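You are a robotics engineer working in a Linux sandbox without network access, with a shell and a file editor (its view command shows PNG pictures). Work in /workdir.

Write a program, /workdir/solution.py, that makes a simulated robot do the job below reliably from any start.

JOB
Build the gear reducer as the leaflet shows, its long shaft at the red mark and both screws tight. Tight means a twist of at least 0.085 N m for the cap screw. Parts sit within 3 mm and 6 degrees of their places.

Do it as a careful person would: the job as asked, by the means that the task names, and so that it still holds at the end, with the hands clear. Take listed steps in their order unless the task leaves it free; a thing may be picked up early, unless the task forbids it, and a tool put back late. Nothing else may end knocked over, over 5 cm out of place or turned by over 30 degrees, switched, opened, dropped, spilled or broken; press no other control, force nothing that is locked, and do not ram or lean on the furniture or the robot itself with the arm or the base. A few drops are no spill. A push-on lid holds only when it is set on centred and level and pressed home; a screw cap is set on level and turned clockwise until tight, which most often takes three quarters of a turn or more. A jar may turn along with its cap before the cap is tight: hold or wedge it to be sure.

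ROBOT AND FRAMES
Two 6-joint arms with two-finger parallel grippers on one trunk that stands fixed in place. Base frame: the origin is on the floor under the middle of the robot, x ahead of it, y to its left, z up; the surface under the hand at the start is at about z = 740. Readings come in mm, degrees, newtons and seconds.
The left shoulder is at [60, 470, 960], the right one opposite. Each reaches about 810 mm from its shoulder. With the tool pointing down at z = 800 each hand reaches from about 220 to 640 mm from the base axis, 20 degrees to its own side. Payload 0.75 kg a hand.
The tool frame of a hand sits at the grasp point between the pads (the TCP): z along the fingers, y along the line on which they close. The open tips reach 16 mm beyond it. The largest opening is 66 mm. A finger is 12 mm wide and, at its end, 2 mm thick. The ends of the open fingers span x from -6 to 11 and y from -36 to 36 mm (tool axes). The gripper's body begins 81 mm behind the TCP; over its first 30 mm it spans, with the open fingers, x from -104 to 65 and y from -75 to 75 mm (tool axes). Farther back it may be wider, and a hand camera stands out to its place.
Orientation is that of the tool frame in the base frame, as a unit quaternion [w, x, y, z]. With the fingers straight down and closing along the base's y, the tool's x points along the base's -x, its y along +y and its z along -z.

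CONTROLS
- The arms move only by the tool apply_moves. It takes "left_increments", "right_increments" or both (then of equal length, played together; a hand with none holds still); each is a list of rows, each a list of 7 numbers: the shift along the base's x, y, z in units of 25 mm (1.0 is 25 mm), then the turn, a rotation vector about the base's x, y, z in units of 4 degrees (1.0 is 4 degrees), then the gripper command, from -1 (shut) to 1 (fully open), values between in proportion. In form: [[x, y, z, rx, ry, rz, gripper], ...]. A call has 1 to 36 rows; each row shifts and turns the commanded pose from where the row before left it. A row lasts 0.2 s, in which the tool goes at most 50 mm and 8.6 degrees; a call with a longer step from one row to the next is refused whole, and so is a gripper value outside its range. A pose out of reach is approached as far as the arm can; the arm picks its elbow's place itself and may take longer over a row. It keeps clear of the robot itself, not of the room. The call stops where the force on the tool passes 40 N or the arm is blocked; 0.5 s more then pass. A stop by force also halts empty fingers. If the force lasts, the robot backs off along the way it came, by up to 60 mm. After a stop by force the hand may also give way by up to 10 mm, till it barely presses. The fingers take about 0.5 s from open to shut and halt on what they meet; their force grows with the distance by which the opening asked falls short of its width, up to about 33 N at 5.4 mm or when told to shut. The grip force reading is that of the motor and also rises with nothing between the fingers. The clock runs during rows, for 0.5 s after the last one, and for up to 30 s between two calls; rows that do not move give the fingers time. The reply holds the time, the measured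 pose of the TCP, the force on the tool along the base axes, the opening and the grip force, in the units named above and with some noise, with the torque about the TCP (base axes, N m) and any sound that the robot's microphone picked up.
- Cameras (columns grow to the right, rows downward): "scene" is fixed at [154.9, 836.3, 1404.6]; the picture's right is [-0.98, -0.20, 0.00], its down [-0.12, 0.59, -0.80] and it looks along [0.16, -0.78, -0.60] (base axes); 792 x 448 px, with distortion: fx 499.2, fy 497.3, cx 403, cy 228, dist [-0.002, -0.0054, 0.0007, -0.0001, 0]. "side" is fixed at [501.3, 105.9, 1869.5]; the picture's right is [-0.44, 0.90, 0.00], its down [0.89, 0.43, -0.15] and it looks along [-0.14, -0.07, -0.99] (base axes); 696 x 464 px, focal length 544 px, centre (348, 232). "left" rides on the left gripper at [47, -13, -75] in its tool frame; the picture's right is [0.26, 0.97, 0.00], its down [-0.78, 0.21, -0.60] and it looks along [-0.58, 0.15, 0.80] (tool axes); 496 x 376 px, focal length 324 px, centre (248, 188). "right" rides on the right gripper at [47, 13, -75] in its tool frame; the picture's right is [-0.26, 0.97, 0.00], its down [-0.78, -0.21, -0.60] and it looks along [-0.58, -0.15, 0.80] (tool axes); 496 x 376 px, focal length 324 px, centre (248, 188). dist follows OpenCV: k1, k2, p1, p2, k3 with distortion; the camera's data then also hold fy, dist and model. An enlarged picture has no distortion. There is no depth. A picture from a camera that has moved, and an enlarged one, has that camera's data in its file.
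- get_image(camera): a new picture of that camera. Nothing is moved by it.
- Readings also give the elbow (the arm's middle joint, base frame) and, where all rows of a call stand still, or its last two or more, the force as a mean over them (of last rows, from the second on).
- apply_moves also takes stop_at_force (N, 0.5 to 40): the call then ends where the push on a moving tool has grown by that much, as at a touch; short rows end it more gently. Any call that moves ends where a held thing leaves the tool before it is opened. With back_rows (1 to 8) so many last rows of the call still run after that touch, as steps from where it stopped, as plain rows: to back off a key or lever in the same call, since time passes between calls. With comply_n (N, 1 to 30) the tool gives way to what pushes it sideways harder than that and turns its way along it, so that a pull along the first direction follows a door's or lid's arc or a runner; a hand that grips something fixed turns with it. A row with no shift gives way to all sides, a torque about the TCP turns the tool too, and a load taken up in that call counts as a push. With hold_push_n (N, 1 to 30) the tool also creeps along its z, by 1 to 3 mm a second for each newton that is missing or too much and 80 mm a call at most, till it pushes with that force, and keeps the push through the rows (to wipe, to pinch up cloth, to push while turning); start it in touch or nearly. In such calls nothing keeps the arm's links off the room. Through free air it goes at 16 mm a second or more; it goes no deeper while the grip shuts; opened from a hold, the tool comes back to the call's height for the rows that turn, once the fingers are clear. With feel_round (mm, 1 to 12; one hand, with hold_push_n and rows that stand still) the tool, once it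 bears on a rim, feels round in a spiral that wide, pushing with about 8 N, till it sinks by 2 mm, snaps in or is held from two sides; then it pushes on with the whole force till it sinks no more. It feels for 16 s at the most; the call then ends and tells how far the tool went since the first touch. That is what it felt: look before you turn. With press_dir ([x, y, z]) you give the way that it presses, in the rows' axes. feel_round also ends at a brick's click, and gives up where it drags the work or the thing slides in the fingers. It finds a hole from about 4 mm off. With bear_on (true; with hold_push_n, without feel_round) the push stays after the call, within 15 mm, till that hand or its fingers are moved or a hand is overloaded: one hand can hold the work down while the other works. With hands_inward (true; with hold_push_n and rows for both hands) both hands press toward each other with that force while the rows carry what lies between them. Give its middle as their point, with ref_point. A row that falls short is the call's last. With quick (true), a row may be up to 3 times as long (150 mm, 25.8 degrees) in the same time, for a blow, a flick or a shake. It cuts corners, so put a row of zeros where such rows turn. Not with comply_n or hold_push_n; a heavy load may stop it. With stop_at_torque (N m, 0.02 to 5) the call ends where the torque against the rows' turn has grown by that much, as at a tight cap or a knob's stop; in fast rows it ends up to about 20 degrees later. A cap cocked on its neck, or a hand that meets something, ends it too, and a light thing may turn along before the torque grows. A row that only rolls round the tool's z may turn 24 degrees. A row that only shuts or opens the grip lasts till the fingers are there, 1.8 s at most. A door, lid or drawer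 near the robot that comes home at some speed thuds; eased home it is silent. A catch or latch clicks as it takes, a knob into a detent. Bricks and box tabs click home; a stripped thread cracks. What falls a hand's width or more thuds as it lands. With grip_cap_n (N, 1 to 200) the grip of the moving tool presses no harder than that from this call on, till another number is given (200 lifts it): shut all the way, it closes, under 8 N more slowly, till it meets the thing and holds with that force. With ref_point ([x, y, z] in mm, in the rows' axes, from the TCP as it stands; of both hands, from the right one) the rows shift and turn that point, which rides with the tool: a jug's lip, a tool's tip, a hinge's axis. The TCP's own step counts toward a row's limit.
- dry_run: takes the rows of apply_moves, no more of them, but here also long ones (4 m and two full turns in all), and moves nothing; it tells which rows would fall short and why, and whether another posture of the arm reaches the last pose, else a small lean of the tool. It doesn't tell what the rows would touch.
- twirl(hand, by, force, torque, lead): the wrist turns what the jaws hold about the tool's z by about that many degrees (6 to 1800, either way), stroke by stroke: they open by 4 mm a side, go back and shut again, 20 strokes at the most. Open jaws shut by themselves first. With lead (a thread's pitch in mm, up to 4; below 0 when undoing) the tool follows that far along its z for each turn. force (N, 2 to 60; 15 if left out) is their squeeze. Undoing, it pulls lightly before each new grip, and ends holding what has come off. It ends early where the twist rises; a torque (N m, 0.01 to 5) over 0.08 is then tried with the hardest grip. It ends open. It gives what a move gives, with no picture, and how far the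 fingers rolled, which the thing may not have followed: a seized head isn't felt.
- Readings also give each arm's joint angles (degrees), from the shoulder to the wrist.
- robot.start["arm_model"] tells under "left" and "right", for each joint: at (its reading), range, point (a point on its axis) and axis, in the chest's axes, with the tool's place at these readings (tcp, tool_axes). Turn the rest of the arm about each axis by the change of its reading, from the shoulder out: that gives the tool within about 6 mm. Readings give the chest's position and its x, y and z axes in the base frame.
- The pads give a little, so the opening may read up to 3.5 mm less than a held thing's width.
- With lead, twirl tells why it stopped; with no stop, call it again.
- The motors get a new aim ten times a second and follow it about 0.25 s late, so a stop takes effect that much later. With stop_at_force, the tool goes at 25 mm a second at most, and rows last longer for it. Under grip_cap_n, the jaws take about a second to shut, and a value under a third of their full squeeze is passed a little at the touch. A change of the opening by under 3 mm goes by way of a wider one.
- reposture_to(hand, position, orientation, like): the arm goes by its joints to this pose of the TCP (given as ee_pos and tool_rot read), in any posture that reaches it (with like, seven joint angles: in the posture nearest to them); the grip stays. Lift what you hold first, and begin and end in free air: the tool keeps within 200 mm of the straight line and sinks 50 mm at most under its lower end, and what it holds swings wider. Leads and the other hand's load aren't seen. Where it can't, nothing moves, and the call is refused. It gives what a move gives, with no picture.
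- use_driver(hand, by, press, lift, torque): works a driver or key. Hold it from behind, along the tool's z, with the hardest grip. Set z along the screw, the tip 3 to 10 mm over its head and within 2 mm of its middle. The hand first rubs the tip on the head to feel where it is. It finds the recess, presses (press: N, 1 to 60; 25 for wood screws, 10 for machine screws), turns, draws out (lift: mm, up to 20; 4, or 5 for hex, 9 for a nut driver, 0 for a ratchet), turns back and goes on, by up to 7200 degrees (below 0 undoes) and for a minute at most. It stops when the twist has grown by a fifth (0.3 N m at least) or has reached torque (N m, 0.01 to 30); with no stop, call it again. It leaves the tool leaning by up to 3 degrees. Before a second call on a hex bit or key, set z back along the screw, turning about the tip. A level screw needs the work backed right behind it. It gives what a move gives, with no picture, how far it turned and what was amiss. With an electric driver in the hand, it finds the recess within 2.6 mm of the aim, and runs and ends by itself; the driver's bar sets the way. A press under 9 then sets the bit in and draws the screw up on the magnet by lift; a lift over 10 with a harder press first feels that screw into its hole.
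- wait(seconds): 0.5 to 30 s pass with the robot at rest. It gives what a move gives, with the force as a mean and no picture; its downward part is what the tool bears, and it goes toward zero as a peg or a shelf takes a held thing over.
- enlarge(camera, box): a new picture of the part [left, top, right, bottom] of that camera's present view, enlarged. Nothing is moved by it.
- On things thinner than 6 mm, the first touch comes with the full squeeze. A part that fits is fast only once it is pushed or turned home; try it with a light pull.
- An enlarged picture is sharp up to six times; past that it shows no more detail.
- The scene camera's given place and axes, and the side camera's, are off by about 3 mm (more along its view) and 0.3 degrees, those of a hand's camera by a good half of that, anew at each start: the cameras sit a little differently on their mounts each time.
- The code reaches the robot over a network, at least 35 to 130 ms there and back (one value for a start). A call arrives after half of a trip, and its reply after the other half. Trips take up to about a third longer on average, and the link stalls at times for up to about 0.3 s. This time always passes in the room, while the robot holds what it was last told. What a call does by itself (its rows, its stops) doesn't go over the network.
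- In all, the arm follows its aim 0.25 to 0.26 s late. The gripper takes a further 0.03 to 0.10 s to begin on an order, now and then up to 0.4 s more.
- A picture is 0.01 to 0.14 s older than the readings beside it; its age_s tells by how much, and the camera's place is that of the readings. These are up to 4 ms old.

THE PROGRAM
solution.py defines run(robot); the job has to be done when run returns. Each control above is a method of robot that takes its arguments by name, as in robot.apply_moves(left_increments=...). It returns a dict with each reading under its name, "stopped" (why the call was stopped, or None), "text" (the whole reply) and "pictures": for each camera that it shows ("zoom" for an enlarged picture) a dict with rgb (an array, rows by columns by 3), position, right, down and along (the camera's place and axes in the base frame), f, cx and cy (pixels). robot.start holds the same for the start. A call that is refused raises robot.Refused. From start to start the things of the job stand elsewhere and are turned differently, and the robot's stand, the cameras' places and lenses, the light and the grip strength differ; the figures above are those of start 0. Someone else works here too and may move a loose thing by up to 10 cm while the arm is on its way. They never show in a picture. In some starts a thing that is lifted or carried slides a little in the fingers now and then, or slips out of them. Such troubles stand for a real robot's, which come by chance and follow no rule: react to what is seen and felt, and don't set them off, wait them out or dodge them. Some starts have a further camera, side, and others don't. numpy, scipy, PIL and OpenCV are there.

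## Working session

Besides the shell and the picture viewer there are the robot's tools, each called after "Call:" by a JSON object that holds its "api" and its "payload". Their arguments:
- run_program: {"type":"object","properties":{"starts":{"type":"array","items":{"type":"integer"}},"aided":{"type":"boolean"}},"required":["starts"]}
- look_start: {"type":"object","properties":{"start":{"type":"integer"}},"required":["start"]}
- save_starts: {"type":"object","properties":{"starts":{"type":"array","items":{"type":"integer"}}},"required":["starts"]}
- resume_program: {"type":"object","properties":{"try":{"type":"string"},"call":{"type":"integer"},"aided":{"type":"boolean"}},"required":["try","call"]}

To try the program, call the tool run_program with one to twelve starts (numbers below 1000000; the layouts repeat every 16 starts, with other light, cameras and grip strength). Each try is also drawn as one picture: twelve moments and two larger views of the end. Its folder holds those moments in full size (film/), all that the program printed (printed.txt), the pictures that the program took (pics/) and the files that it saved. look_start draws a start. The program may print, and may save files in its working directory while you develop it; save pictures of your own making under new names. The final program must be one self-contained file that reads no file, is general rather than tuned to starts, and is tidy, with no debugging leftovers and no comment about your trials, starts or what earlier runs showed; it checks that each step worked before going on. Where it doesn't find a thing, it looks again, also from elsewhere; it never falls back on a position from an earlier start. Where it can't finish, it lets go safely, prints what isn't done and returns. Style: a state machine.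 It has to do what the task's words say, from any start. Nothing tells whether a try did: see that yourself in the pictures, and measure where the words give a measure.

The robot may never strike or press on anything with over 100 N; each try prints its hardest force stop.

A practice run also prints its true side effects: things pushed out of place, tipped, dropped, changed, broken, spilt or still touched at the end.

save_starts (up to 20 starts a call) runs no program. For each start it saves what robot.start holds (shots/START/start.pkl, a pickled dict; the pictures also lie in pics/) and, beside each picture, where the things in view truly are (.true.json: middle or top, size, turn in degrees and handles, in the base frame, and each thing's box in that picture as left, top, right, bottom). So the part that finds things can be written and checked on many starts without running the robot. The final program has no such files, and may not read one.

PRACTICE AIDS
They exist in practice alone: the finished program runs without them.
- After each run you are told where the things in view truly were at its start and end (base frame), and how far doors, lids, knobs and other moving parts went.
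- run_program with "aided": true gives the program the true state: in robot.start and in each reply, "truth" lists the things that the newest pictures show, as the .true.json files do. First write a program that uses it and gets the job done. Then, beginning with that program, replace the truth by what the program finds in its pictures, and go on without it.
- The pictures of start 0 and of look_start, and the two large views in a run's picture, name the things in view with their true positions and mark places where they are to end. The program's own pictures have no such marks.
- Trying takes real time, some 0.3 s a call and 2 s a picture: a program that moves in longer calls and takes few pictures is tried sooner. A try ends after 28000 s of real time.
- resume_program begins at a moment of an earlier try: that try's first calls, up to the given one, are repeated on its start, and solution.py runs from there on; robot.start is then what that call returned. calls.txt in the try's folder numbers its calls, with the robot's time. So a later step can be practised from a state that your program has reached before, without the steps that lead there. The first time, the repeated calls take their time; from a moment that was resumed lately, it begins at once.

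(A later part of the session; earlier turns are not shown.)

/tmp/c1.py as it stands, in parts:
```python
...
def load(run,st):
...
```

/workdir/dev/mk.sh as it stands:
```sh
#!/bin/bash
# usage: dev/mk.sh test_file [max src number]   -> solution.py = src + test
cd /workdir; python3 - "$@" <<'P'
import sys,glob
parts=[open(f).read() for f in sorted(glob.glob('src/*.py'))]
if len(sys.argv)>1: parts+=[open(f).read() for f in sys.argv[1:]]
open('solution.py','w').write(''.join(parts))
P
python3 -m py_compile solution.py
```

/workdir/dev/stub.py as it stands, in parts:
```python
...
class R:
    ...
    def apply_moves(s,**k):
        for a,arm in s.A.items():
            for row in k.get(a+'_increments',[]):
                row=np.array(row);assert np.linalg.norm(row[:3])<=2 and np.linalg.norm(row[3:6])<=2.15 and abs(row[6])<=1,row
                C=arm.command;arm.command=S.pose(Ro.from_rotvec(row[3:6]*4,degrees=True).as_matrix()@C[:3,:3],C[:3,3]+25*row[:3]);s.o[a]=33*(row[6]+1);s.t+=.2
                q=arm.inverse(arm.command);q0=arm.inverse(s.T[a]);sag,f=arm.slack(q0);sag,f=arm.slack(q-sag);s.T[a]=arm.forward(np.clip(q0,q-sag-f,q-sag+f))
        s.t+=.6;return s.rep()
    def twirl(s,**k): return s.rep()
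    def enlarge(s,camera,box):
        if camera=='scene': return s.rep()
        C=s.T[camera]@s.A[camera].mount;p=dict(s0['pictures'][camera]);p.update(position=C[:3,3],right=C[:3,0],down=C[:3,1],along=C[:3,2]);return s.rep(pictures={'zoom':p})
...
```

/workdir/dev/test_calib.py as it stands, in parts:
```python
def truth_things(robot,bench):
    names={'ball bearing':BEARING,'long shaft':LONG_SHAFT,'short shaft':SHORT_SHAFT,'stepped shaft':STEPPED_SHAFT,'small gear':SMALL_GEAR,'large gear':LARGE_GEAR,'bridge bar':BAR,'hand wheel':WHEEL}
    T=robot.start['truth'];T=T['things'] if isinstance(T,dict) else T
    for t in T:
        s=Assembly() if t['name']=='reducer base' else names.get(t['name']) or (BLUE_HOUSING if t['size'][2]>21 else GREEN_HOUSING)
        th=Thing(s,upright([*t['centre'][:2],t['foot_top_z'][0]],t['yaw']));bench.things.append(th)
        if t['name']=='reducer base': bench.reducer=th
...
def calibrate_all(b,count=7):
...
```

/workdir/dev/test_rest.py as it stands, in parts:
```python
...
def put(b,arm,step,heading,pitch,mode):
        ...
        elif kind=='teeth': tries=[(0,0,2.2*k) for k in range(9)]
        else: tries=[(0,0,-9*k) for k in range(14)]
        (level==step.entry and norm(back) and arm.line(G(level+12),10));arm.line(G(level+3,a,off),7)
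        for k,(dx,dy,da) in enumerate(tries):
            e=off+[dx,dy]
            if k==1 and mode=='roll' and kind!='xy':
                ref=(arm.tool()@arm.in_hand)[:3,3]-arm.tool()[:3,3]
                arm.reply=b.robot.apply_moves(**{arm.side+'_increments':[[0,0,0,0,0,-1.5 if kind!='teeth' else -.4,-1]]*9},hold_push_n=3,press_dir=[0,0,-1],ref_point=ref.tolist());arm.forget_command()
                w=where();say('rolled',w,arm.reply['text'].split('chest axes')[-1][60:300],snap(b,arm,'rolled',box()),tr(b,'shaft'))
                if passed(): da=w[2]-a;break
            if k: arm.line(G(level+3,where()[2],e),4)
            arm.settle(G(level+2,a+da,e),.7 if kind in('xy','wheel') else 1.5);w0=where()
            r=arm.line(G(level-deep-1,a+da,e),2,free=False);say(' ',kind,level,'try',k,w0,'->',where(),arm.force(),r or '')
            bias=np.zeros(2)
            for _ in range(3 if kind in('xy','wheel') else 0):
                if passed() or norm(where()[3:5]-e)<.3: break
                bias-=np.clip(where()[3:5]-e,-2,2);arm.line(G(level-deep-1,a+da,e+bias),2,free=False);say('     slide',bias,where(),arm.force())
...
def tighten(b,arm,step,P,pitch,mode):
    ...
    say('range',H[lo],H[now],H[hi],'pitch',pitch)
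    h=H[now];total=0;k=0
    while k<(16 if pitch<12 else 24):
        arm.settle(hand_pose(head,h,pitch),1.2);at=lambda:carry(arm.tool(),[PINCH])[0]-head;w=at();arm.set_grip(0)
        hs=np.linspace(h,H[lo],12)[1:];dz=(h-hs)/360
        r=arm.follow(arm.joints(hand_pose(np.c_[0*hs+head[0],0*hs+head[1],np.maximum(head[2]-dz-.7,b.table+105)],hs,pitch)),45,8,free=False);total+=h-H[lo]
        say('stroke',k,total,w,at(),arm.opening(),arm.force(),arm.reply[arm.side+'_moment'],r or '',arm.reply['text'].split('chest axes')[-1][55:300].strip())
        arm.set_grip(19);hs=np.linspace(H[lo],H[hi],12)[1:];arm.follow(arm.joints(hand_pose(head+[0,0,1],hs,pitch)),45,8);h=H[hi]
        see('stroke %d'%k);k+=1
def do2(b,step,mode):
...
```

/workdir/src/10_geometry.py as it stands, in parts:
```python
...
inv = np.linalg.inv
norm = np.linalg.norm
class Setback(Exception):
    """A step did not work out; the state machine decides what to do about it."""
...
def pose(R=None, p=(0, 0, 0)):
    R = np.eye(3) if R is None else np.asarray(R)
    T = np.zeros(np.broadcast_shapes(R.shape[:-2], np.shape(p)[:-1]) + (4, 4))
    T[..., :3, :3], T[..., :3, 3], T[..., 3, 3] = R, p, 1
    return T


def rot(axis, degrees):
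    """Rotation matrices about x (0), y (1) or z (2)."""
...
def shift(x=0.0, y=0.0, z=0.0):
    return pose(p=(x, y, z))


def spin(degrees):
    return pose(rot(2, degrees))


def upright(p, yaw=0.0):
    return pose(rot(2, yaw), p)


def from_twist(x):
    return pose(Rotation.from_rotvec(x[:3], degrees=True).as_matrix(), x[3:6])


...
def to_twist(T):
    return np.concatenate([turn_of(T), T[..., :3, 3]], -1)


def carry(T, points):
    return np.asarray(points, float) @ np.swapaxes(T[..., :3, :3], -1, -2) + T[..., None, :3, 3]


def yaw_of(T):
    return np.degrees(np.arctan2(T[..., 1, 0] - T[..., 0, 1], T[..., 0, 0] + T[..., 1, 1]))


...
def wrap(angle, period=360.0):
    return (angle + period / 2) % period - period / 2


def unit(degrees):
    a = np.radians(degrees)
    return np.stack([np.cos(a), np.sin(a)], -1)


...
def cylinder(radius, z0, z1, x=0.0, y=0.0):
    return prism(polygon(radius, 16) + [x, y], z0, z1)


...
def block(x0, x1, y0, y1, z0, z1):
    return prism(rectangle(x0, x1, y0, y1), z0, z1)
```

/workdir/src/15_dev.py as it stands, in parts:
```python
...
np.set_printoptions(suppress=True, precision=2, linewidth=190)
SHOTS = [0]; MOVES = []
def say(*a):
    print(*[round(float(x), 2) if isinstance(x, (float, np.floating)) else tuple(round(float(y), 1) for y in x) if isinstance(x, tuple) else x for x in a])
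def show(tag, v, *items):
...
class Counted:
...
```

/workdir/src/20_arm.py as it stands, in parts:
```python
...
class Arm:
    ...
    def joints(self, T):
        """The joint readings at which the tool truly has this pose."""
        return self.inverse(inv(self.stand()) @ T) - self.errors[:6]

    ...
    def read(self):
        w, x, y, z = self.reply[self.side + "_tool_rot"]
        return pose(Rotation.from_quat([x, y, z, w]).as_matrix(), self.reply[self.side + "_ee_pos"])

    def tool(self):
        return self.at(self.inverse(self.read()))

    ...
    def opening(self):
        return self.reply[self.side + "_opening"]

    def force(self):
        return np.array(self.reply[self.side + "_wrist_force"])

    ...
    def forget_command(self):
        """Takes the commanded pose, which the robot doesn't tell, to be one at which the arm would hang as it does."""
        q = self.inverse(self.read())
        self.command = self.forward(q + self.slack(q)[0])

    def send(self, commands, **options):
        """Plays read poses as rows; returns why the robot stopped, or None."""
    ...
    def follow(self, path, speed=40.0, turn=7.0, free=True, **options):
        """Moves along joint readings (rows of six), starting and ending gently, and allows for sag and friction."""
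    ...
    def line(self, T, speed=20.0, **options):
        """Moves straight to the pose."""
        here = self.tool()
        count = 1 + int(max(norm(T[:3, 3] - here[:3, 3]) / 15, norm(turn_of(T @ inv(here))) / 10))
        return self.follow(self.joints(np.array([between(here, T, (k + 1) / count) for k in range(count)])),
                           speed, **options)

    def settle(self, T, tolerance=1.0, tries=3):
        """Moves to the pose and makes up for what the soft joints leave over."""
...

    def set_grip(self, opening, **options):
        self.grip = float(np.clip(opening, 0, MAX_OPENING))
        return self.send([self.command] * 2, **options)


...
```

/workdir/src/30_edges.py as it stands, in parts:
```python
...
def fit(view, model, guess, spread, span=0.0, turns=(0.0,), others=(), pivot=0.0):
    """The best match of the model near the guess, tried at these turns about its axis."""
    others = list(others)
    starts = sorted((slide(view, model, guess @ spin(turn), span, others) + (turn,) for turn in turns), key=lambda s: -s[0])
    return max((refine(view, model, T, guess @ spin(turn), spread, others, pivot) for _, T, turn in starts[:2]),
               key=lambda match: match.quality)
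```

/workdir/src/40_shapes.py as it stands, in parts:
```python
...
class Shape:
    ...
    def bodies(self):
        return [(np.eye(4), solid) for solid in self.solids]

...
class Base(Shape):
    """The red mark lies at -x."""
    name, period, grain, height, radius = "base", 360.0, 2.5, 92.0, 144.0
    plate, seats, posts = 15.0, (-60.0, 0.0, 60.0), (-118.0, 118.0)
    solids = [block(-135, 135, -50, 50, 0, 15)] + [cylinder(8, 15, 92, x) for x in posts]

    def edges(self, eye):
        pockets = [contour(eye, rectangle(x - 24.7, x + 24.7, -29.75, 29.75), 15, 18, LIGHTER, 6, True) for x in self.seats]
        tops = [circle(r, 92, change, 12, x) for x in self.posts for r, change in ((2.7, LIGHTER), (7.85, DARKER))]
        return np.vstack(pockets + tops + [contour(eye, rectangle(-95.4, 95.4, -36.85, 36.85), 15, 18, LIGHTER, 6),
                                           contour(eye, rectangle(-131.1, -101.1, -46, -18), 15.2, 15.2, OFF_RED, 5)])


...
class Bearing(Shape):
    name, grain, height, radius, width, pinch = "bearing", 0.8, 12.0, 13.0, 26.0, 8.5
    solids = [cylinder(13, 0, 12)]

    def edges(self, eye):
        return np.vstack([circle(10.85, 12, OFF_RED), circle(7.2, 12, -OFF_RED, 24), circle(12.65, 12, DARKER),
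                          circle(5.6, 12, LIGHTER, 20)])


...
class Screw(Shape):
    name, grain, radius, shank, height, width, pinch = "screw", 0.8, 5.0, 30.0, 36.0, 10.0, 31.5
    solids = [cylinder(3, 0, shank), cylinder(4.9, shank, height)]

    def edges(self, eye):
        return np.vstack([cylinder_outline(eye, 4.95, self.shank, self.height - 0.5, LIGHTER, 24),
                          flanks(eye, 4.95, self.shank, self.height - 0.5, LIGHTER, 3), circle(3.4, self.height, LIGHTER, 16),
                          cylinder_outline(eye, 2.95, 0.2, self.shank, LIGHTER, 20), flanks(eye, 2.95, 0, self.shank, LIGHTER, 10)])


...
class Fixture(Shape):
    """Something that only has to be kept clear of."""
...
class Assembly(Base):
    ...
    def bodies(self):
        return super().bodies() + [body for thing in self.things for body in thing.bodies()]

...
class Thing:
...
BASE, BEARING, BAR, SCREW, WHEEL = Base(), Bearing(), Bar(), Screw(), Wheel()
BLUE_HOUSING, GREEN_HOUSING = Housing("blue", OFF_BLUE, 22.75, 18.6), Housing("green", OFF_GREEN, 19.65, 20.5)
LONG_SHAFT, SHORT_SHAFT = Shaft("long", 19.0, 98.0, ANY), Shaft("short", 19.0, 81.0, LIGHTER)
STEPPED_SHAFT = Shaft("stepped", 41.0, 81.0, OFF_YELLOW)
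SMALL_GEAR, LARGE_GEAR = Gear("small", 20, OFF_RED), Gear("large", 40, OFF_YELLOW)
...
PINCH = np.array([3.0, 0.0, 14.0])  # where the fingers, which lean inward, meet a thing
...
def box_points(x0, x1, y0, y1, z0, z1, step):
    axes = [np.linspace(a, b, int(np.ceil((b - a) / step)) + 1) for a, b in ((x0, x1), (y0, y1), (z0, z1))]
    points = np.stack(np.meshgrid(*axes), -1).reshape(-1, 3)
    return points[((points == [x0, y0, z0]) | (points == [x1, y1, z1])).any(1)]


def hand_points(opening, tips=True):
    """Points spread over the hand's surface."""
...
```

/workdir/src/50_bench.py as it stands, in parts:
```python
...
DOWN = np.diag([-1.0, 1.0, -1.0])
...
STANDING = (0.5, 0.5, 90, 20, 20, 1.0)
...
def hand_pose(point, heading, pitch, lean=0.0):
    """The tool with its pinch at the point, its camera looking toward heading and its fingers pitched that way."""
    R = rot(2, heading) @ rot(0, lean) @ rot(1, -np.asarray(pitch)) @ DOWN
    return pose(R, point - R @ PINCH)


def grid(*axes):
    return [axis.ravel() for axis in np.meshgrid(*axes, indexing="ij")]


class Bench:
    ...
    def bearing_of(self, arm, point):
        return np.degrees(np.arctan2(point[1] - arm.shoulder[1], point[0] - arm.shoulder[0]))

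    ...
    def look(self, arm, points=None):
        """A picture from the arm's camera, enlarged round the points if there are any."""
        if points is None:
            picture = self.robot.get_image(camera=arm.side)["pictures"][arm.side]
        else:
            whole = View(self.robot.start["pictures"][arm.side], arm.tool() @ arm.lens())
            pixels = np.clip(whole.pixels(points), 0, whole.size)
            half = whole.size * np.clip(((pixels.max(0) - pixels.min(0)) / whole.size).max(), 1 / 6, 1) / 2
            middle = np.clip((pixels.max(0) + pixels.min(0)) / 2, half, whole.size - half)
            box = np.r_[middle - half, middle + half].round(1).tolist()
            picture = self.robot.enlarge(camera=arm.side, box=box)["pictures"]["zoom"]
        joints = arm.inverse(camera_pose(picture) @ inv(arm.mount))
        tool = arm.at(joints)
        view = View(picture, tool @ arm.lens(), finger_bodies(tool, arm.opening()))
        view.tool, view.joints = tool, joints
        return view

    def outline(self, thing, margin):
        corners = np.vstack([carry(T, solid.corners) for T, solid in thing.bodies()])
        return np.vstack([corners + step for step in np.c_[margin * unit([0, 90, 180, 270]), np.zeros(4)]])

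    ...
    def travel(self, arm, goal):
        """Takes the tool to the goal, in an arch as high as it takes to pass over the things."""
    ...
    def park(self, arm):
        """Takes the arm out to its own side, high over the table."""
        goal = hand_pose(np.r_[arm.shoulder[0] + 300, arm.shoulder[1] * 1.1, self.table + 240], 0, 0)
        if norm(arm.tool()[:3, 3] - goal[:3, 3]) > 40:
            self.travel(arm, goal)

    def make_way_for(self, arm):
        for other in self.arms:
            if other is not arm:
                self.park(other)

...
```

View /tmp/a.png

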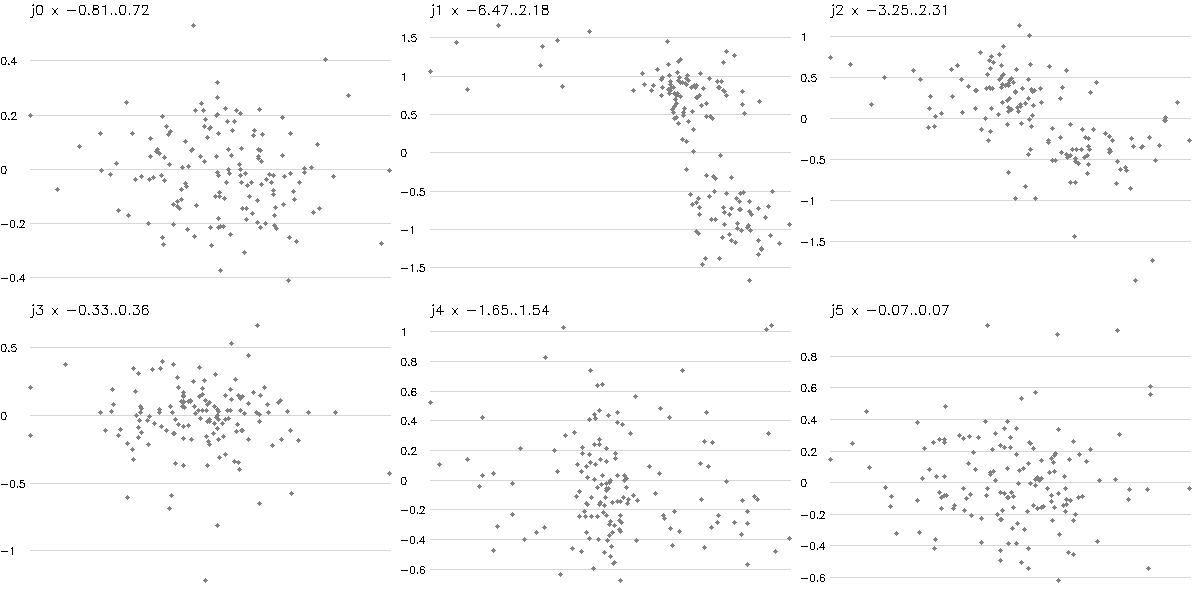

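```bash
cd /workdir
python3 - <<'E'
import re
p='src/50_bench.py';s=open(p).read()
s=s.replace('''    R = rot(2, heading) @ rot(0, lean) @ rot(1, -np.asarray(pitch)) @ DOWN
    return pose(R, point - R @ PINCH)
''','''    R = rot(2, heading) @ rot(0, lean) @ rot(1, -np.asarray(pitch)) @ DOWN
    pinch = PINCH + np.clip(np.asarray(pitch)[..., None] / 10, -3.5, 3.5) * [1, 0, 0]  # toward the pads' lower corner
    return pose(R, point - (R @ pinch[..., None])[..., 0])
''')
open(p,'w').write(s)
p='src/40_shapes.py';s=open(p).read()
s=s.replace('"bearing", 0.8, 12.0, 13.0, 26.0, 8.5','"bearing", 0.8, 12.0, 13.0, 26.0, 9.5')
s=s.replace('"screw", 0.8, 5.0, 30.0, 36.0, 10.0, 31.5','"screw", 0.8, 5.0, 30.0, 36.0, 10.0, 32.5')
s=s.replace("plate, seats, posts = 15.0,","plate, seats, posts = 14.0,")
open(p,'w').write(s)
p='src/20_arm.py';s=open(p).read()
s=s.replace('''    def set_grip(self''','''    def press(self, motions, force, **options):
        """Bears down with the force while the tool makes these motions, given in the base frame."""
        before = self.tool()  #dev
        tracked = motions[-1] @ self.command  #dev
        stopped = self.send([motion @ self.command for motion in motions], hold_push_n=force, press_dir=[0, 0, -1], **options)
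        self.forget_command()
        PRESSES.append((self.side, len(MOVES), tracked, self.read(), self.command, options))  #dev
        return stopped

    def set_grip(self''')
open(p,'w').write(s)
p='src/15_dev.py';s=open(p).read()
s=s.replace("MOVES = []","MOVES = []; PRESSES = []")
open(p,'w').write(s)
E
cat > src/60_plan.py <<'E'


# ---------------------------------------------------------------- the leaflet's steps, and how to hold things for them

class Step:
    """A shape's place on the base. Catches are the levels at which it may hang on its way down, each with its cure."""

    def __init__(self, shape, along, level, catches, yaw=0.0, play=2.5):
        self.shape, self.place = shape, upright([along, 0, level], yaw)
        self.catches = [(height - level, cure) for height, cure in catches]
        self.entry = self.catches[0][0]
        self.play = play  # it is let go at most this far above its place


def leaflet():
    first, middle, last = Base.seats
    housings = list(zip((BLUE_HOUSING, GREEN_HOUSING, BLUE_HOUSING), Base.seats))
    foot, lower, upper, bar = 24.0, 43.0, 65.0, Base.height
    long, short, hexagon = (foot + LONG_SHAFT.height, "feel"), (foot + SHORT_SHAFT.height, "feel"), (foot + 64.5, "roll")
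    return ([Step(shape, x, Base.plate, [(18, "tilt")], 90, 1.8) for shape, x in housings]
            + [Step(BEARING, x, 28, [(Base.plate + shape.height, "tilt")], play=shape.height - 16.5) for shape, x in housings]
            + [Step(shape, x, foot, [(40, "feel")]) for shape, x in zip((LONG_SHAFT, SHORT_SHAFT, STEPPED_SHAFT), Base.seats)]
            + [Step(SMALL_GEAR, first, lower, [long, short, hexagon]),
               Step(LARGE_GEAR, middle, lower, [short, hexagon, (lower + 8, "roll")]),
               Step(SMALL_GEAR, middle, upper, [short, hexagon]),
               Step(LARGE_GEAR, last, upper, [short, hexagon, (upper + 8, "roll")]),
               Step(BAR, 0, bar, [long, short])]
            + [Step(SCREW, x, bar + BAR.height - SCREW.shank, [(bar + BAR.height, "feel"), (bar, "feel")], play=9) for x in Base.posts]
            + [Step(WHEEL, first, short[0], [(long[0] - 1, "roll")])])


PITCHES, HEADINGS = np.arange(-35, 51, 5.0), np.arange(0, 360, 10.0)
GAP, RELEASE_GAP = 8.0, 4.0  # between each open finger and the thing


def hand_on(shape, T, heading, pitch):
    """The tool on a thing at T; the heading counts from the thing's own turn."""
    return T @ hand_pose(np.array([0, 0, shape.pinch]), heading, pitch)


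def grip_costs(bench, arm, shape, T, rise, points, without=()):
    """How awkward it is to have the hand on a thing at T, and up to rise above it, by pitch (rows) and heading."""
    pitch, heading = grid(PITCHES, HEADINGS)
    tools = hand_on(shape, T, heading, pitch)
    ease = np.minimum(arm.ease(tools), arm.ease(shift(z=rise) @ tools))
    usable = (ease > 0) & ((heading % 180 == 0) | (shape is not BAR))
    costs = np.full(len(tools), np.inf)
    if usable.any():
        room = bench.clearance(tools[usable], points, without, 12)
        askew = wrap(heading + yaw_of(T) - bench.bearing_of(arm, T[:3, 3]))[usable]
        costs[usable] = np.where(room < 1.5, np.inf, (pitch[usable] / 25) ** 2 + (askew / 80) ** 2
                                 + np.maximum(0, 2 - ease[usable] / 10) ** 2 + np.maximum(0, 3 - room / 3) ** 2 / 2)
    return costs.reshape(len(PITCHES), len(HEADINGS))


class Leg:
    """One arm takes a thing from one pose to another, at one pitch."""

    def __init__(self, arm, shape, taking, putting, turns_freely):
        if turns_freely:
            total = taking[:, :, None] + putting[:, None, :]
        else:
            total = np.where((HEADINGS[:, None] - HEADINGS) % 180 == 0, taking[:, :, None] + putting[:, None, :], np.inf)
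        row, take, put = np.unravel_index(total.argmin(), total.shape)
        self.arm, self.cost = arm, total.min()
        self.pitch, self.take, self.put = PITCHES[row], HEADINGS[take], HEADINGS[put]
E
cat > src/70_fitting.py <<'E'


# ---------------------------------------------------------------- fitting a held thing into its place

def about(point, T):
    """The motion T carried out about the point."""
    return pose(p=point) @ T @ pose(p=-np.asarray(point))


def free_turns(bench, arm, tool, axis, limit, points, room=1.0):
    """How far, clockwise (negative) and the other way, the tool can swing about an upright axis."""
    ends = []
    for sign in (-1, 1):
        turns = sign * np.arange(0, limit + 1, 5.0)
        tools = about(axis, spin(turns)) @ tool
        clearance = bench.clearance(tools, points, limit=10)
        fine = (arm.ease(tools) > 0) & (clearance > min(room, clearance[0] - 0.5))
        ends.append(turns[max(np.argmin(np.r_[fine, False]) - 1, 0)])
    return ends


class Fitting:
    """Takes what the arm holds down into the place P, past the catches of its step."""

    def __init__(self, bench, arm, step, P):
        self.bench, self.arm, self.step, self.shape, self.P = bench, arm, step, step.shape, P

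    def where(self):
        """Turn and shift of the held thing from its place."""
        return to_twist(inv(self.P) @ self.arm.tool() @ self.arm.in_hand)

    def height(self):
        return self.where()[5]

    def tool_for(self, T):
        return self.P @ T @ inv(self.arm.in_hand)

    def move(self, T, speed, **options):
        self.arm.line(self.tool_for(T), speed, free=False, **options)
        if "left the tool" in (self.arm.reply["stopped"] or ""):
            raise Setback("the %s slipped from the fingers" % self.shape.name)

    def tilt(self, level, attempt):
        """Dips the near side of its rim in first, draws it against the wall there, and rights it."""
        toward = carry(inv(self.P), [self.arm.shoulder])[0, :2]
        if self.shape.period:
            low, way, angle, dip = np.sign(toward) * [26.7, 21.7], np.sign(toward) * [0.64, 0.77], 6.5, 4.0
        else:
            low, way, angle, dip = self.shape.radius * toward / norm(toward), toward / norm(toward), 9.0, 2.5

        def at(lean, along, z):
            return shift(*along * way, level + z) @ about([*low, 0], from_twist([-lean * way[1], lean * way[0], 0, 0, 0, 0]))

        self.arm.line(self.tool_for(at(angle, -3.5, 7)), 7)
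        self.arm.settle(self.tool_for(at(angle, -3.5, 2)), 1.2)
        log = []  #dev
        for waypoint in ((angle, -3.5, -dip - 1), (angle, 2.5, -dip - 1.5), (0, 2, -dip - 2.5)):
            self.move(at(*waypoint), 1.6, turn=1.6)
            log += [self.where(), self.arm.force()]  #dev
        say("   tilt", way, *log)  #dev

    def feel(self, level, attempt):
        """Goes straight in, and feels round for the hole if that fails."""
        aside = 0.9 * unit(137.5 * attempt) * min(attempt, 1)
        self.arm.line(self.tool_for(shift(*aside, level + 5)), 7)
        if level == self.step.entry:
            self.arm.settle(self.tool_for(shift(*aside, level + 2.5)), 0.8)
        before = self.where()  #dev
        self.move(shift(*aside, level - 4), 2)
        say("   straight", before, self.where(), self.arm.force())  #dev
        if self.height() > level - 2.2:
            self.arm.press([np.eye(4)] * 3, 6, feel_round=3 + min(attempt, 2))
            say("   felt", self.where(), self.arm.reply["stopped"], self.arm.reply["text"].split("chest axes")[-1][55:330].replace("\n", "|"))  #dev

    def roll(self, level, attempt):
        """Turns it under a light push till the hexagon or the teeth engage."""
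        axis = self.P[:3, 3]
        back, ahead = free_turns(self.bench, self.arm, self.tool_for(shift(z=level)), axis, 55, hand_points(self.shape.width, False), 3)
        if attempt:
            self.arm.line(self.tool_for(shift(z=level + 4) @ spin(self.where()[2])), 4)
            self.arm.line(self.tool_for(shift(z=level + 4) @ spin(min(ahead, 25))), 7)
            self.P, back = self.P @ spin(min(ahead, 25)), back - min(ahead, 25)
        elif self.height() > level + 6:
            self.move(shift(z=level + 4), 6)
        before = self.where()  #dev
        self.move(shift(z=level - 3.5), 2)
        say("   straight", before, self.where(), self.arm.force())  #dev
        if self.height() > level - 2.2:
            turn = max(back, -55) if -back >= min(ahead, 25) or attempt else ahead
            self.arm.press(about(axis, spin(np.linspace(0, turn, 11)[1:])), 3)
            say("   rolled", turn, self.where(), self.arm.reply["stopped"])  #dev
            self.P = self.P @ spin(self.where()[2])

    def run(self):
        for level, cure in self.step.catches:
            for attempt in range(5):
                if self.height() < level - 2.2:
                    break
                getattr(self, cure)(level, attempt)
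            if self.height() >= level - 2.2:
                raise Setback("the %s hangs %.0f mm above its place" % (self.shape.name, self.height()))
        while self.height() > self.step.play:
            before = self.height()
            self.move(shift(z=max(before - 9, -2.5)), 4)
            say("   down", self.where(), self.arm.force())  #dev
            if self.height() > max(before - 1.5, self.step.play):
                raise Setback("the %s sticks %.0f mm above its place" % (self.shape.name, self.height()))
E
cat > dev/test_x1.py <<'E'

import os,json,traceback
def tr(b,name):
    T=b.robot.last.get('truth',[]);T=T['things'] if isinstance(T,dict) else T
    return [(t['centre'],t['yaw'],t['tilt']) for t in T if t['name'].split()[-1]==name.split()[-1] and norm(np.array(t['centre'][:2])-b.reducer.pose[:2,3])<100]
def survey(b):
    out=[]
    for arm,sg in zip(b.arms,(1,-1)):
        b.make_way_for(arm)
        for bearing,r,pitch in ((5,300,-20),(5,450,-5),(-22,470,0),(-28,310,-20),(-58,400,-15),(-44,490,0)):
            T=hand_pose(np.r_[arm.shoulder[:2]+r*unit(sg*bearing),b.table+250],sg*bearing,pitch)
            b.travel(arm,T);v=b.look(arm);out.append((arm.side,v.joints,b.robot.last['pictures'][arm.side],b.robot.last.get('truth'),arm.opening()))
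    return out
def find_again(b,arm,thing,turns):
    s=thing.shape;v=b.look(arm,b.outline(thing,14));others=b.bodies([thing])
    m=fit(v,s,thing.pose,STANDING,14,turns,others);m=fit(v,s,m.pose,STANDING,0,(0,),others)
    say('inspect',s.name,m.quality,m.count,to_twist(inv(thing.pose)@m.pose),show(s.name,v,(s,m.pose,others)));return m
def hold(b,arm,thing,heading,pitch):
    s=thing.shape;b.make_way_for(arm);arm.grip=min(s.width+2*GAP,66)
    up=shift(z=s.height-s.pinch+25)
    turns=np.arange(-4,4.1,2) if s.period>100 else s.turns()-s.period/2
    for k in range(2):
        b.travel(arm,up@hand_on(s,thing.pose,heading,pitch));m=find_again(b,arm,thing,turns);old=thing.pose
        thing.pose=upright([*m.pose[:2,3],old[2,3]],yaw_of(m.pose))
        if s.period<100: heading+=yaw_of(old)-yaw_of(thing.pose)
        if norm(m.pose[:2,3]-old[:2,3])<6: break
    G=hand_on(s,thing.pose,heading,pitch)
    arm.settle(shift(z=s.height-s.pinch+8)@G,2.5);arm.line(G,10);arm.settle(G,1.2);e2=to_twist(inv(G)@arm.tool())
    arm.set_grip(0)
    say('grasp',e2[3:],'open',arm.opening())
    if arm.opening()<3: raise Setback('empty')
    H=inv(arm.tool())@thing.pose;H[1,3]-=carry(H,[[0,0,s.pinch]])[0,1]
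    arm.load,arm.in_hand=thing,H;b.things.remove(thing)
    r=arm.line(shift(z=12)@arm.tool(),4);r=r or arm.line(shift(z=22 if s is not SCREW else 30)@arm.tool(),10)
    if r: say('lifted',r)
def sight_held(b,arm,v=None):
    s=arm.load.shape
    v=v or b.look(arm,b.outline(Thing(s,arm.tool()@arm.in_hand),6))
    m=fit(v,s,v.tool@arm.in_hand,(3,3,3,2,2,1.5),3,pivot=s.pinch);m=fit(v,s,m.pose,(3,3,3,2,2,1.5),0,pivot=s.pinch)
    H=inv(v.tool)@m.pose;say('held',m.quality,m.count,to_twist(inv(arm.in_hand)@H),show('held',v,(s,m.pose,())))
    if m.quality>.4: arm.in_hand=H
def sight(b,arm,step):
    s=arm.load.shape;R=b.reducer;A=R.shape;sight_held(b,arm)
    v=b.look(arm,b.outline(Thing(s,R.pose@step.place@shift(z=step.entry*(s is SCREW))),45));others=Thing(s,v.tool@arm.in_hand).bodies()
    n=fit(v,A,R.pose,(.3,.3,1,3,3,1),4,others=others)
    say('base',n.quality,n.count,to_twist(inv(R.pose)@n.pose),show('align',v,(A,n.pose,others)))
    if n.quality>.4 and n.count>35: R.pose=upright([*n.pose[:2,3],R.pose[2,3]],yaw_of(n.pose))
    if s is SCREW:
        t=[t for t in A.things if t.shape is BAR][0];pt=inv(t.pose)@step.place@shift(z=step.entry)
        k=fit(v,BAR,R.pose@t.pose,(.3,.3,.5,2,2,.7),3,others=others)
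        d=(inv(R.pose)@k.pose@pt)[:3,3]-(step.place@shift(z=step.entry))[:3,3];say('hole',k.quality,k.count,d,show('target',v,(BAR,k.pose,others)))
        if k.quality>.5: return d*[1,1,0]
    return np.zeros(3)
def aim(arm,P,want):
    turn=yaw_of(inv(P)@want@inv(arm.in_hand));return P@spin(180*np.round(turn/180) if arm.load.shape.period==180 else turn)
def let_go(b,arm,rise):
    s=arm.load.shape;T=arm.tool()@arm.in_hand;arm.set_grip(s.width+2*RELEASE_GAP);arm.load=None
    arm.line(shift(z=8)@arm.tool(),4);arm.grip=min(66,s.width+2*GAP);arm.line(shift(z=rise)@arm.tool(),10);return T
def put(b,arm,step,heading,pitch,trials=0):
    s=step.shape;R=b.reducer;want=hand_on(s,R.pose@step.place,heading,pitch)
    b.travel(arm,shift(z=step.entry+22)@aim(arm,R.pose@step.place,want)@inv(arm.in_hand));off=sight(b,arm,step)
    P=aim(arm,R.pose@step.place,want);rng=np.random.default_rng(b.n)
    for k in range(trials):
        e=rng.normal(0,1,3)*[.8,.8,.3];f=Fitting(b,arm,step,P@upright([*e[:2],0],e[2]));t0=b.robot.t;cure=('tilt','feel')[k%2]
        say(' trial',cure,e);getattr(f,cure)(step.entry,0);h=f.height()
        if h<step.entry-1: f.move(shift(z=max(step.play-6,-2.5)),3)
        say('RESULT',s.name.split()[-1],cure,pitch,'in' if f.height()<step.play else 'OUT',h,Fitting(b,arm,step,P).where(),b.robot.t-t0)
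        arm.line(shift(z=step.entry+4)@arm.tool(),3,free=False);arm.line(shift(z=step.entry+22)@P@inv(arm.in_hand),8)
        if k%3==2 or k==trials-1: sight(b,arm,step);P=aim(arm,R.pose@step.place,want)
    f=Fitting(b,arm,step,P)
    if s is SCREW:
        f.P=pose(p=R.pose[:3,:3]@off)@P
        for k in range(4):
            if f.height()>step.entry-2.2: f.feel(step.entry,k)
        f.P=P
    try: f.run()
    except Setback as e: say('FAILED',e)
    if s is SCREW: f.move(shift(z=2),2);say('  sunk',f.where(),arm.force())
    T=let_go(b,arm,min(step.entry,25)+17)
    t=Thing(s,R.pose@upright(step.place[:3,3],yaw_of(inv(R.pose)@T)));v=b.look(arm,b.outline(t,30));others=b.bodies()
    m=fit(v,s,t.pose@shift(z=4.5*(s is SCREW)),(1,1,5,1,1,5),2,others=others);n=fit(v,R.shape,R.pose,(.3,.3,1,3,3,1),2,others=t.bodies())
    say('check',m.quality,m.count,to_twist(inv(n.pose@step.place)@m.pose),n.quality,n.count,show('check',v,(s,m.pose,others),(R.shape,n.pose,t.bodies())),tr(b,s.name))
    t.pose=inv(R.pose)@t.pose;R.shape.things.append(t)
    arm.line(shift(z=max(step.entry-20,5))@arm.tool(),15)
def stand(b,arm,spot,pitch,gap):
    t=arm.load;s=t.shape;P=upright([*spot,b.table]);want=hand_on(s,P,b.bearing_of(arm,spot),pitch)
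    b.travel(arm,shift(z=25)@want);sight_held(b,arm);P=aim(arm,P,want);G=P@inv(arm.in_hand)
    arm.line(shift(z=6)@G,7);arm.settle(shift(z=3)@G,.8);arm.line(shift(z=gap)@G,1.5);w=to_twist(inv(P)@arm.tool()@arm.in_hand)
    T=let_go(b,arm,s.height-s.pinch+17);t.pose=upright([*T[:2,3],b.table],yaw_of(T));b.things.append(t)
    say('STOOD',s.name,pitch,gap,w);m=find_again(b,arm,t,(0,));return m.quality>.5
def tighten(b,arm,step,quick):
    R=b.reducer;head=(R.pose@step.place@shift(z=SCREW.shank+3+4.5))[:3,3];top=lambda:head+box_points(-14,14,-14,14,-14,14,28)
    b.make_way_for(arm);arm.grip=19;own=[t for t in R.shape.things if t.shape is SCREW and norm(t.pose[:2,3]-step.place[:2,3])<5];R.shape.things.remove(own[0])
    best=[]
    for p in (0,10,20,30,40):
        h=b.bearing_of(arm,head);T=hand_pose(head,h,p)
        if arm.ease(T)>0: lo,hi=free_turns(b,arm,T,head,120,hand_points(20,False));best.append((hi-lo-p,p,h+lo,h+hi))
    _,pitch,lo,hi=max(best);say('range',best)
    b.travel(arm,hand_pose(head+[0,0,15],hi,pitch));arm.line(hand_pose(head+[0,0,3],hi,pitch),7)
    bar=[t for t in R.shape.things if t.shape is BAR][0]
    def see(tag):
        v=b.look(arm,top());oth=Thing(BAR,R.pose@bar.pose).bodies();g=upright(head-[0,0,SCREW.shank+3])
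        m=max((fit(v,SCREW,g@shift(z=dz),(.3,.3,1,1.5,1.5,3),2,others=oth,pivot=SCREW.shank) for dz in(-2,0,2)),key=lambda m:m.quality);p=carry(m.pose,[[0,0,SCREW.shank+3]])[0]
        say('   seen',m.quality,m.count,p[:2]-head[:2],'level',p[2]-b.table,show(tag,v,(SCREW,m.pose,oth)))
        if m.quality>.5: head[:]=p;head[2]=max(head[2],b.table+105)
    see('free');total=0;k=0;opt=dict(quick=True) if quick else {};turn=15 if quick else 8
    while total<2600 and k<14:
        arm.settle(hand_pose(head+[0,0,.7],hi,pitch),1.2);at=lambda h:(arm.tool()@inv(hand_pose(np.zeros(3),h,pitch)))[:3,3]-head;w=at(hi);arm.set_grip(0);w2=at(hi)
        hs=np.linspace(hi,lo,14)[1:];dz=(hi-hs)/360
        r=arm.follow(arm.joints(hand_pose(np.c_[0*hs+head[0],0*hs+head[1],np.maximum(head[2]-dz+.3,b.table+105.5)],hs,pitch)),45,turn,free=False,**opt);total+=hi-lo
        say('stroke',k,total,b.robot.t,w,w2,at(lo),arm.opening(),arm.force(),arm.reply[arm.side+'_moment'],wrap(yaw_of(arm.tool()@pose(DOWN))-lo),r or '',arm.reply['text'].split('chest axes')[-1][55:200].strip())
        arm.set_grip(19);hs=np.linspace(lo,hi,14)[1:];arm.follow(arm.joints(hand_pose(head+[0,0,1.5],hs,pitch)),45,turn,**opt)
        see('stroke %d'%k);k+=1
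    arm.line(shift(z=30)@arm.tool(),8);R.shape.things+=own
def best_leg(b,step,arms=None):
    s=step.shape;best=[]
    for arm in arms or b.arms:
        putting=grip_costs(b,arm,s,b.reducer.pose@step.place,step.entry+20,hand_points(s.width+2*RELEASE_GAP,False))
        for t in b.things:
            if t.shape is s:
                leg=Leg(arm,s,grip_costs(b,arm,s,t.pose,40,hand_points(s.width+2*GAP),[t]),putting,s.period!=180);best.append((leg.cost,leg,t))
    return min(best,key=lambda x:x[0])
def do(b,step,trials=0):
    c,leg,t=best_leg(b,step);say('=====',step.shape.name,leg.arm.side,c,leg.pitch,leg.take,leg.put,b.robot.calls,b.robot.t)
    if c==np.inf: return
    hold(b,leg.arm,t,leg.take,leg.pitch);put(b,leg.arm,step,leg.put,leg.pitch,trials)
def grab(b,arm,t,pitch):
    c=grip_costs(b,arm,t.shape,t.pose,40,hand_points(t.shape.width+2*GAP),[t])[list(PITCHES).index(pitch)];hold(b,arm,t,HEADINGS[c.argmin()],pitch)
def run(robot):
    n=int(os.getcwd().split('start')[-1])
    robot=Counted(robot);b=Bench(robot);truth_things(robot,b);T0=b.reducer.pose.copy();b.n=n
    if n%16==0: b.things+=[Thing(SCREW,upright([522,-157,749])),Thing(SCREW,upright([534,-189,749])),Thing(Fixture('driver',20,[cylinder(5,0,60),cylinder(18,60,130)]),upright([551,-238,740])),Thing(Fixture('block',70,[block(-65,65,-29,29,0,30)]),upright([536,-198,740],-70))]
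    calibrate_all(b,6)
    for t in b.things:
        if t is not b.reducer: t.pose=b.reducer.pose@inv(T0)@t.pose
    if n<80:
        views=survey(b);pickle.dump(dict(views=views,errors=[a.errors for a in b.arms],table=b.table,base=b.reducer.pose,things=[(t.shape.name,t.pose) for t in b.things],mounts=[a.mount for a in b.arms]),open('survey.pkl','wb'))
    S=leaflet();L,Rt=b.arms
    try:
        if n%16:
            costs=[best_leg(b,S[k])[0]+best_leg(b,S[k+3])[0] for k in range(3)];say('costs',costs);k=int(np.argmin(costs))
            do(b,S[k],8);do(b,S[k+3],6)
        elif n in(64,80):
            for k in (0,3,6,13,15): do(b,S[k])
            tighten(b,Rt,S[15],n==80);do(b,S[16])
        else:
            t=[t for t in b.things if t.shape is SCREW][0]
            for k,(arm,pitch,gap,spot) in enumerate([(Rt,0,.5,(330,-200+110)),(L,20,0,(200,100)),(Rt,30,-1,(200,-40)),(L,10,1.5,(200,100))]):
                if k==0: spot=(420,-130)
                if k==1: spot=(420,-130);arm=Rt
                if k==2: spot=(420,-130)
                if k==3: spot=(420,-130);arm=Rt
                grab(b,arm,t,pitch)
                if not stand(b,arm,b.reducer.pose[:2,3]+np.array(spot)-T0[:2,3]+[20,0],pitch,gap): break
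            for s,pitch,gap in ((LONG_SHAFT,0,.5),(LONG_SHAFT,25,0),(STEPPED_SHAFT,15,-1),(SHORT_SHAFT,30,1.5)):
                t=[t for t in b.things if t.shape is s][0];grab(b,L,t,pitch)
                stand(b,L,np.array({LONG_SHAFT:(380,250),STEPPED_SHAFT:(400,480),SHORT_SHAFT:(530,120)}[s]),pitch,gap)
    except Exception: traceback.print_exc()
    finally: pickle.dump(dict(moves=MOVES,presses=PRESSES),open('log.pkl','wb'))
    for a in b.arms: b.park(a)
E
python3 - <<'E'
import json
T=json.load(open('/workdir/shots/0/pics/000_side.true.json'));T=T['things'] if isinstance(T,dict) else T
for t in T: print(t['name'],t['centre'],t['yaw'])
E
```

```text
reducer base [397.0, 48.0, 786.0] -92.0
flanged housing [269.0, 377.0, 751.0] 168.0
ball bearing [337.0, 408.0, 746.0] -133.0
long shaft [476.0, 334.0, 795.0] -95.0
flanged housing [241.0, 300.0, 750.0] 171.0
ball bearing [492.0, 135.0, 746.0] -131.0
short shaft [470.0, 275.0, 786.0] -95.0
flanged housing [331.0, 263.0, 751.0] 75.0
ball bearing [486.0, 191.0, 746.0] 55.0
stepped shaft [481.0, 394.0, 786.0] -95.0
small gear [280.0, -126.0, 751.0] -110.0
large gear [266.0, -237.0, 751.0] 5.0
small gear [424.0, -252.0, 751.0] -36.0
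large gear [327.0, -361.0, 751.0] 73.0
bridge bar [280.0, 49.0, 757.0] -97.0
hand wheel [535.0, -365.0, 751.0] 106.0
```

View /workdir/shots/0/pics/000_side.png

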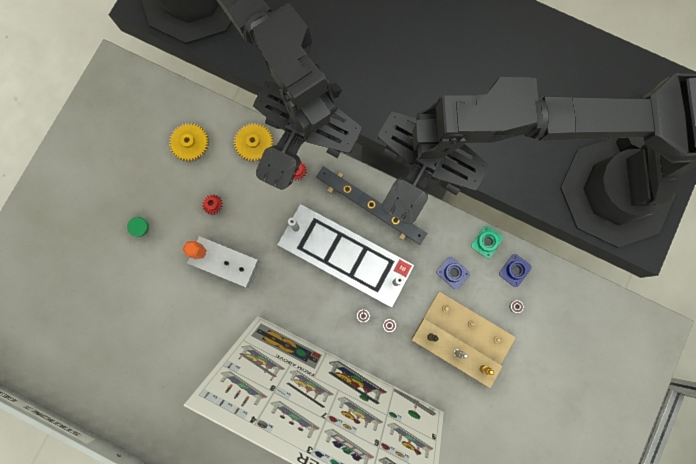

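```bash
cd /workdir; python3 - <<'E'
p='dev/test_x1.py';s=open(p).read()
a=s.index("            for k,(arm,pitch,gap,spot)");b=s.index("            for s,pitch,gap in ((LONG")
s=s[:a]+'''            for pitch,gap in [(0,.5),(20,0),(30,-1),(10,1.5),(35,.5),(0,-2)][::1 if n==96 else -1]:
                grab(b,Rt,t,pitch)
                if not stand(b,Rt,np.array([365,-175.]),pitch,gap): break
'''+s[b:]
s=s.replace("{LONG_SHAFT:(380,250),STEPPED_SHAFT:(400,480),SHORT_SHAFT:(530,120)}","{LONG_SHAFT:(440,520),STEPPED_SHAFT:(400,620),SHORT_SHAFT:(330,510)}")
open(p,'w').write(s)
p='dev/stub.py';s=open(p).read()
s=s.replace("s.o[a]=33*(row[6]+1)","s.o[a]=max(33*(row[6]+1),8)").replace("<=2.15 and","<=2.15*(3 if k.get('quick') else 1) and")
s=s.replace("    def enlarge(s,camera,box):","    def get_image(s,camera):\n        r=s.enlarge(camera,0);r['pictures'][camera]=r['pictures']['zoom'];return r\n    def enlarge(s,camera,box):")
open(p,'w').write(s)
E
dev/mk.sh dev/test_calib.py dev/test_x1.py; (python3 dev/stub.py 64 > /tmp/s1.txt 2>&1 &) ; python3 dev/stub.py 96 2>&1 | tail -12 | cut -c1-200; python3 dev/stub.py 65 2>&1 | grep -A12 "Traceback\|RESULT" | head -40 | cut -c1-260; grep -A12 "Traceback" /tmp/s1.txt; grep "=====\|range\|stroke 1 " /tmp/s1.txt
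```

```text
STOOD long shaft 25 0 [ 0.   -0.   -0.    0.01 -0.    0.  ]
inspect long shaft 0.9 99 [0. 0. 0. 0. 0. 0.] 
inspect stepped shaft 0.9 99 [0. 0. 0. 0. 0. 0.] 
grasp [-0.02  0.   -0.01] open 8
held 0.9 99 [ 0. -0.  0. -0.  0. -0.] 
STOOD stepped shaft 15 -1 [ 0.   -0.02  0.08  0.03  0.01 -1.  ]
inspect stepped shaft 0.9 99 [0. 0. 0. 0. 0. 0.] 
inspect short shaft 0.9 99 [0. 0. 0. 0. 0. 0.] 
grasp [-0.    0.04 -0.01] open 8
held 0.9 99 [-0. -0. -0.  0.  0.  0.] 
STOOD short shaft 30 1.5 [ 0.   -0.   -0.    0.02  0.    1.51]
inspect short shaft 0.9 99 [0. 0. 0. 0. 0. 0.] 
RESULT housing tilt 0.0 in -2.54 [ 0.    0.    0.37 -0.79  0.28 -2.54] 11.6
 trial feel [-1.25 -0.51 -0.23]
   straight [-0.   -0.    0.08  0.01 -0.02  6.52] [-0.    0.    0.08  0.   -0.01  0.01] [ 0.  -1.  -0.1]
RESULT housing feel 0.0 in 0.01 [-0.    0.   -0.14 -1.25 -0.52 -2.49] 6.2
 trial tilt [ 0.07  0.14 -0.38]
   tilt [-0.64  0.77] [-5.   -4.17  0.02  2.15 -2.5   2.83] [ 0.  -1.  -0.1] [-4.98 -4.18  0.1  -1.68  2.2   2.34] [ 0.  -1.  -0.1] [ 0.    0.    0.   -1.29  1.55 -2.53] [ 0.  -1.  -0.1]
RESULT housing tilt 0.0 in -2.53 [ 0.    0.   -0.4   0.06  0.15 -2.53] 11.8
held 0.9 99 [ 0. -0.  0. -0.  0. -0.] 
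base 0.9 99 [0. 0. 0. 0. 0. 0.] 
 trial feel [0.21 0.55 0.55]
   straight [-0.   -0.    0.    0.01 -0.02  6.52] [-0.   -0.    0.    0.01 -0.01  0.01] [ 0.  -1.  -0.1]
RESULT housing feel 0.0 in 0.01 [-0.   -0.    0.55  0.22  0.54 -2.49] 6.2
 trial tilt [-0.07  0.92 -0.08]
   tilt [-0.64  0.77] [-5.   -4.17  0.02  2.16 -2.5   2.83] [ 0.  -1.  -0.1] [-4.98 -4.18  0.1  -1.68  2.2   2.34] [ 0.  -1.  -0.1] [ 0.    0.    0.   -1.29  1.55 -2.53] [ 0.  -1.  -0.1]
RESULT housing tilt 0.0 in -2.53 [ 0.    0.   -0.08  0.05  1.06 -2.53] 11.8
 trial feel [-1.05  0.44 -0.41]
   straight [-0.   -0.    0.15  0.01 -0.02  6.52] [-0.   -0.    0.15 -0.   -0.01  0.01] [ 0.  -1.  -0.1]
RESULT housing feel 0.0 in 0.01 [-0.   -0.   -0.26 -1.05  0.43 -2.49] 6.2
held 0.9 99 [-0. -0.  0. -0.  0. -0.] 
base 0.9 99 [0. 0. 0. 0. 0. 0.] 
 trial tilt [0.46 0.39 0.3 ]
   tilt [-0.64  0.77] [-5.   -4.17  0.02  2.15 -2.51  2.83] [ 0.  -1.  -0.1] [-4.99 -4.18  0.09 -1.68  2.19  2.34] [ 0.  -1.  -0.1] [ 0.    0.    0.   -1.29  1.55 -2.53] [ 0.  -1.  -0.1]
RESULT housing tilt 0.0 in -2.53 [ 0.    0.    0.3   0.57  0.52 -2.53] 11.8
 trial feel [-0.72  0.12 -0.07]
   straight [-0.   -0.    0.15  0.01 -0.02  6.52] [-0.   -0.    0.15 -0.   -0.01  0.01] [ 0.  -1.  -0.1]
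RESULT housing feel 0.0 in 0.01 [-0.   -0.    0.08 -0.72  0.11 -2.49] 6.2
held 0.9 99 [-0. -0. -0.  0.  0. -0.] 
base 0.9 99 [0. 0. 0. 0. 0. 0.] 
   tilt [-0.64  0.77] [-5.   -4.17  0.02  2.16 -2.5   2.83] [ 0.  -1.  -0.1] [-4.98 -4.18  0.1  -1.68  2.2   2.34] [ 0.  -1.  -0.1] [ 0.    0.    0.   -1.29  1.55 -2.53] [ 0.  -1.  -0.1]
check 0.9 99 [0. 0. 0. 0. 0. 0.] 0.9 99  []
===== bearing left 0.41 0.0 270.0 40.0 136 224.2
inspect bearing 0.9 99 [ 0.  0.  0. -0.  0.  0.] 
grasp [-0.02 -0.02 -0.01] open 8
held 0.9 99 [-0. -0. -0.  0. -0.  0.] 
base 0.9 99 [0. 0. 0. 0. 0. 0.] 
 trial tilt [-0.89  0.16  0.37]
   tilt [-0.08  1.  ] [-8.97 -0.73  0.01  0.26 -3.35  7.29] [ 0.  -1.  -0.1] [-8.97 -0.73  0.01 -0.23  2.68  6.8 ] [ 0.  -1.  -0.1] [ 0.    0.    0.01 -0.18  2.01  3.71] [ 0.  -1.  -0.1]
RESULT bearing tilt 0.0 in 3.71 [ 0.01  0.    0.38 -0.91  0.18  0.2 ] 11.4
 trial feel [-1.25 -0.51 -0.23]
   straight [-0.   -0.    0.08 -0.   -0.02 11.26] [-0.   -0.    0.08 -0.   -0.01  4.76] [ 0.  -1.  -0.1]
===== blue housing left 0.36 0.0 280.0 280.0 53 80.8
===== bearing left 0.41 0.0 270.0 40.0 74 116.6
===== long shaft left 0.01 0.0 80.0 50.0 94 147.6
===== bridge bar left 0.44 0.0 0.0 0.0 114 177.4
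===== screw right 0.32 5.0 60.0 140.0 135 208.4
range [(np.float64(240.0), 0, np.float64(-69.75385901022639), np.float64(170.2461409897736)), (np.float64(230.0), 10, np.float64(-69.75385901022639), np.float64(170.2461409897736)), (np.float64(220.0), 20, np.float64(-69.75385901022639), np.float64(170.2461409897736)), (np.float64(210.0), 30, np.float64(-69.75385901022639), np.float64(170.2461409897736))]
stroke 1 480.0 278.8 [0.01 0.01 0.67] [0.01 0.01 0.67] [-0.02 -0.    0.03] 8 [ 0.7  0.3 -0.2] [-0.02, -0.04, -0.01] -0.0  1.0]]
===== hand wheel right 3.42 30.0 310.0 150.0 220 437.8
```

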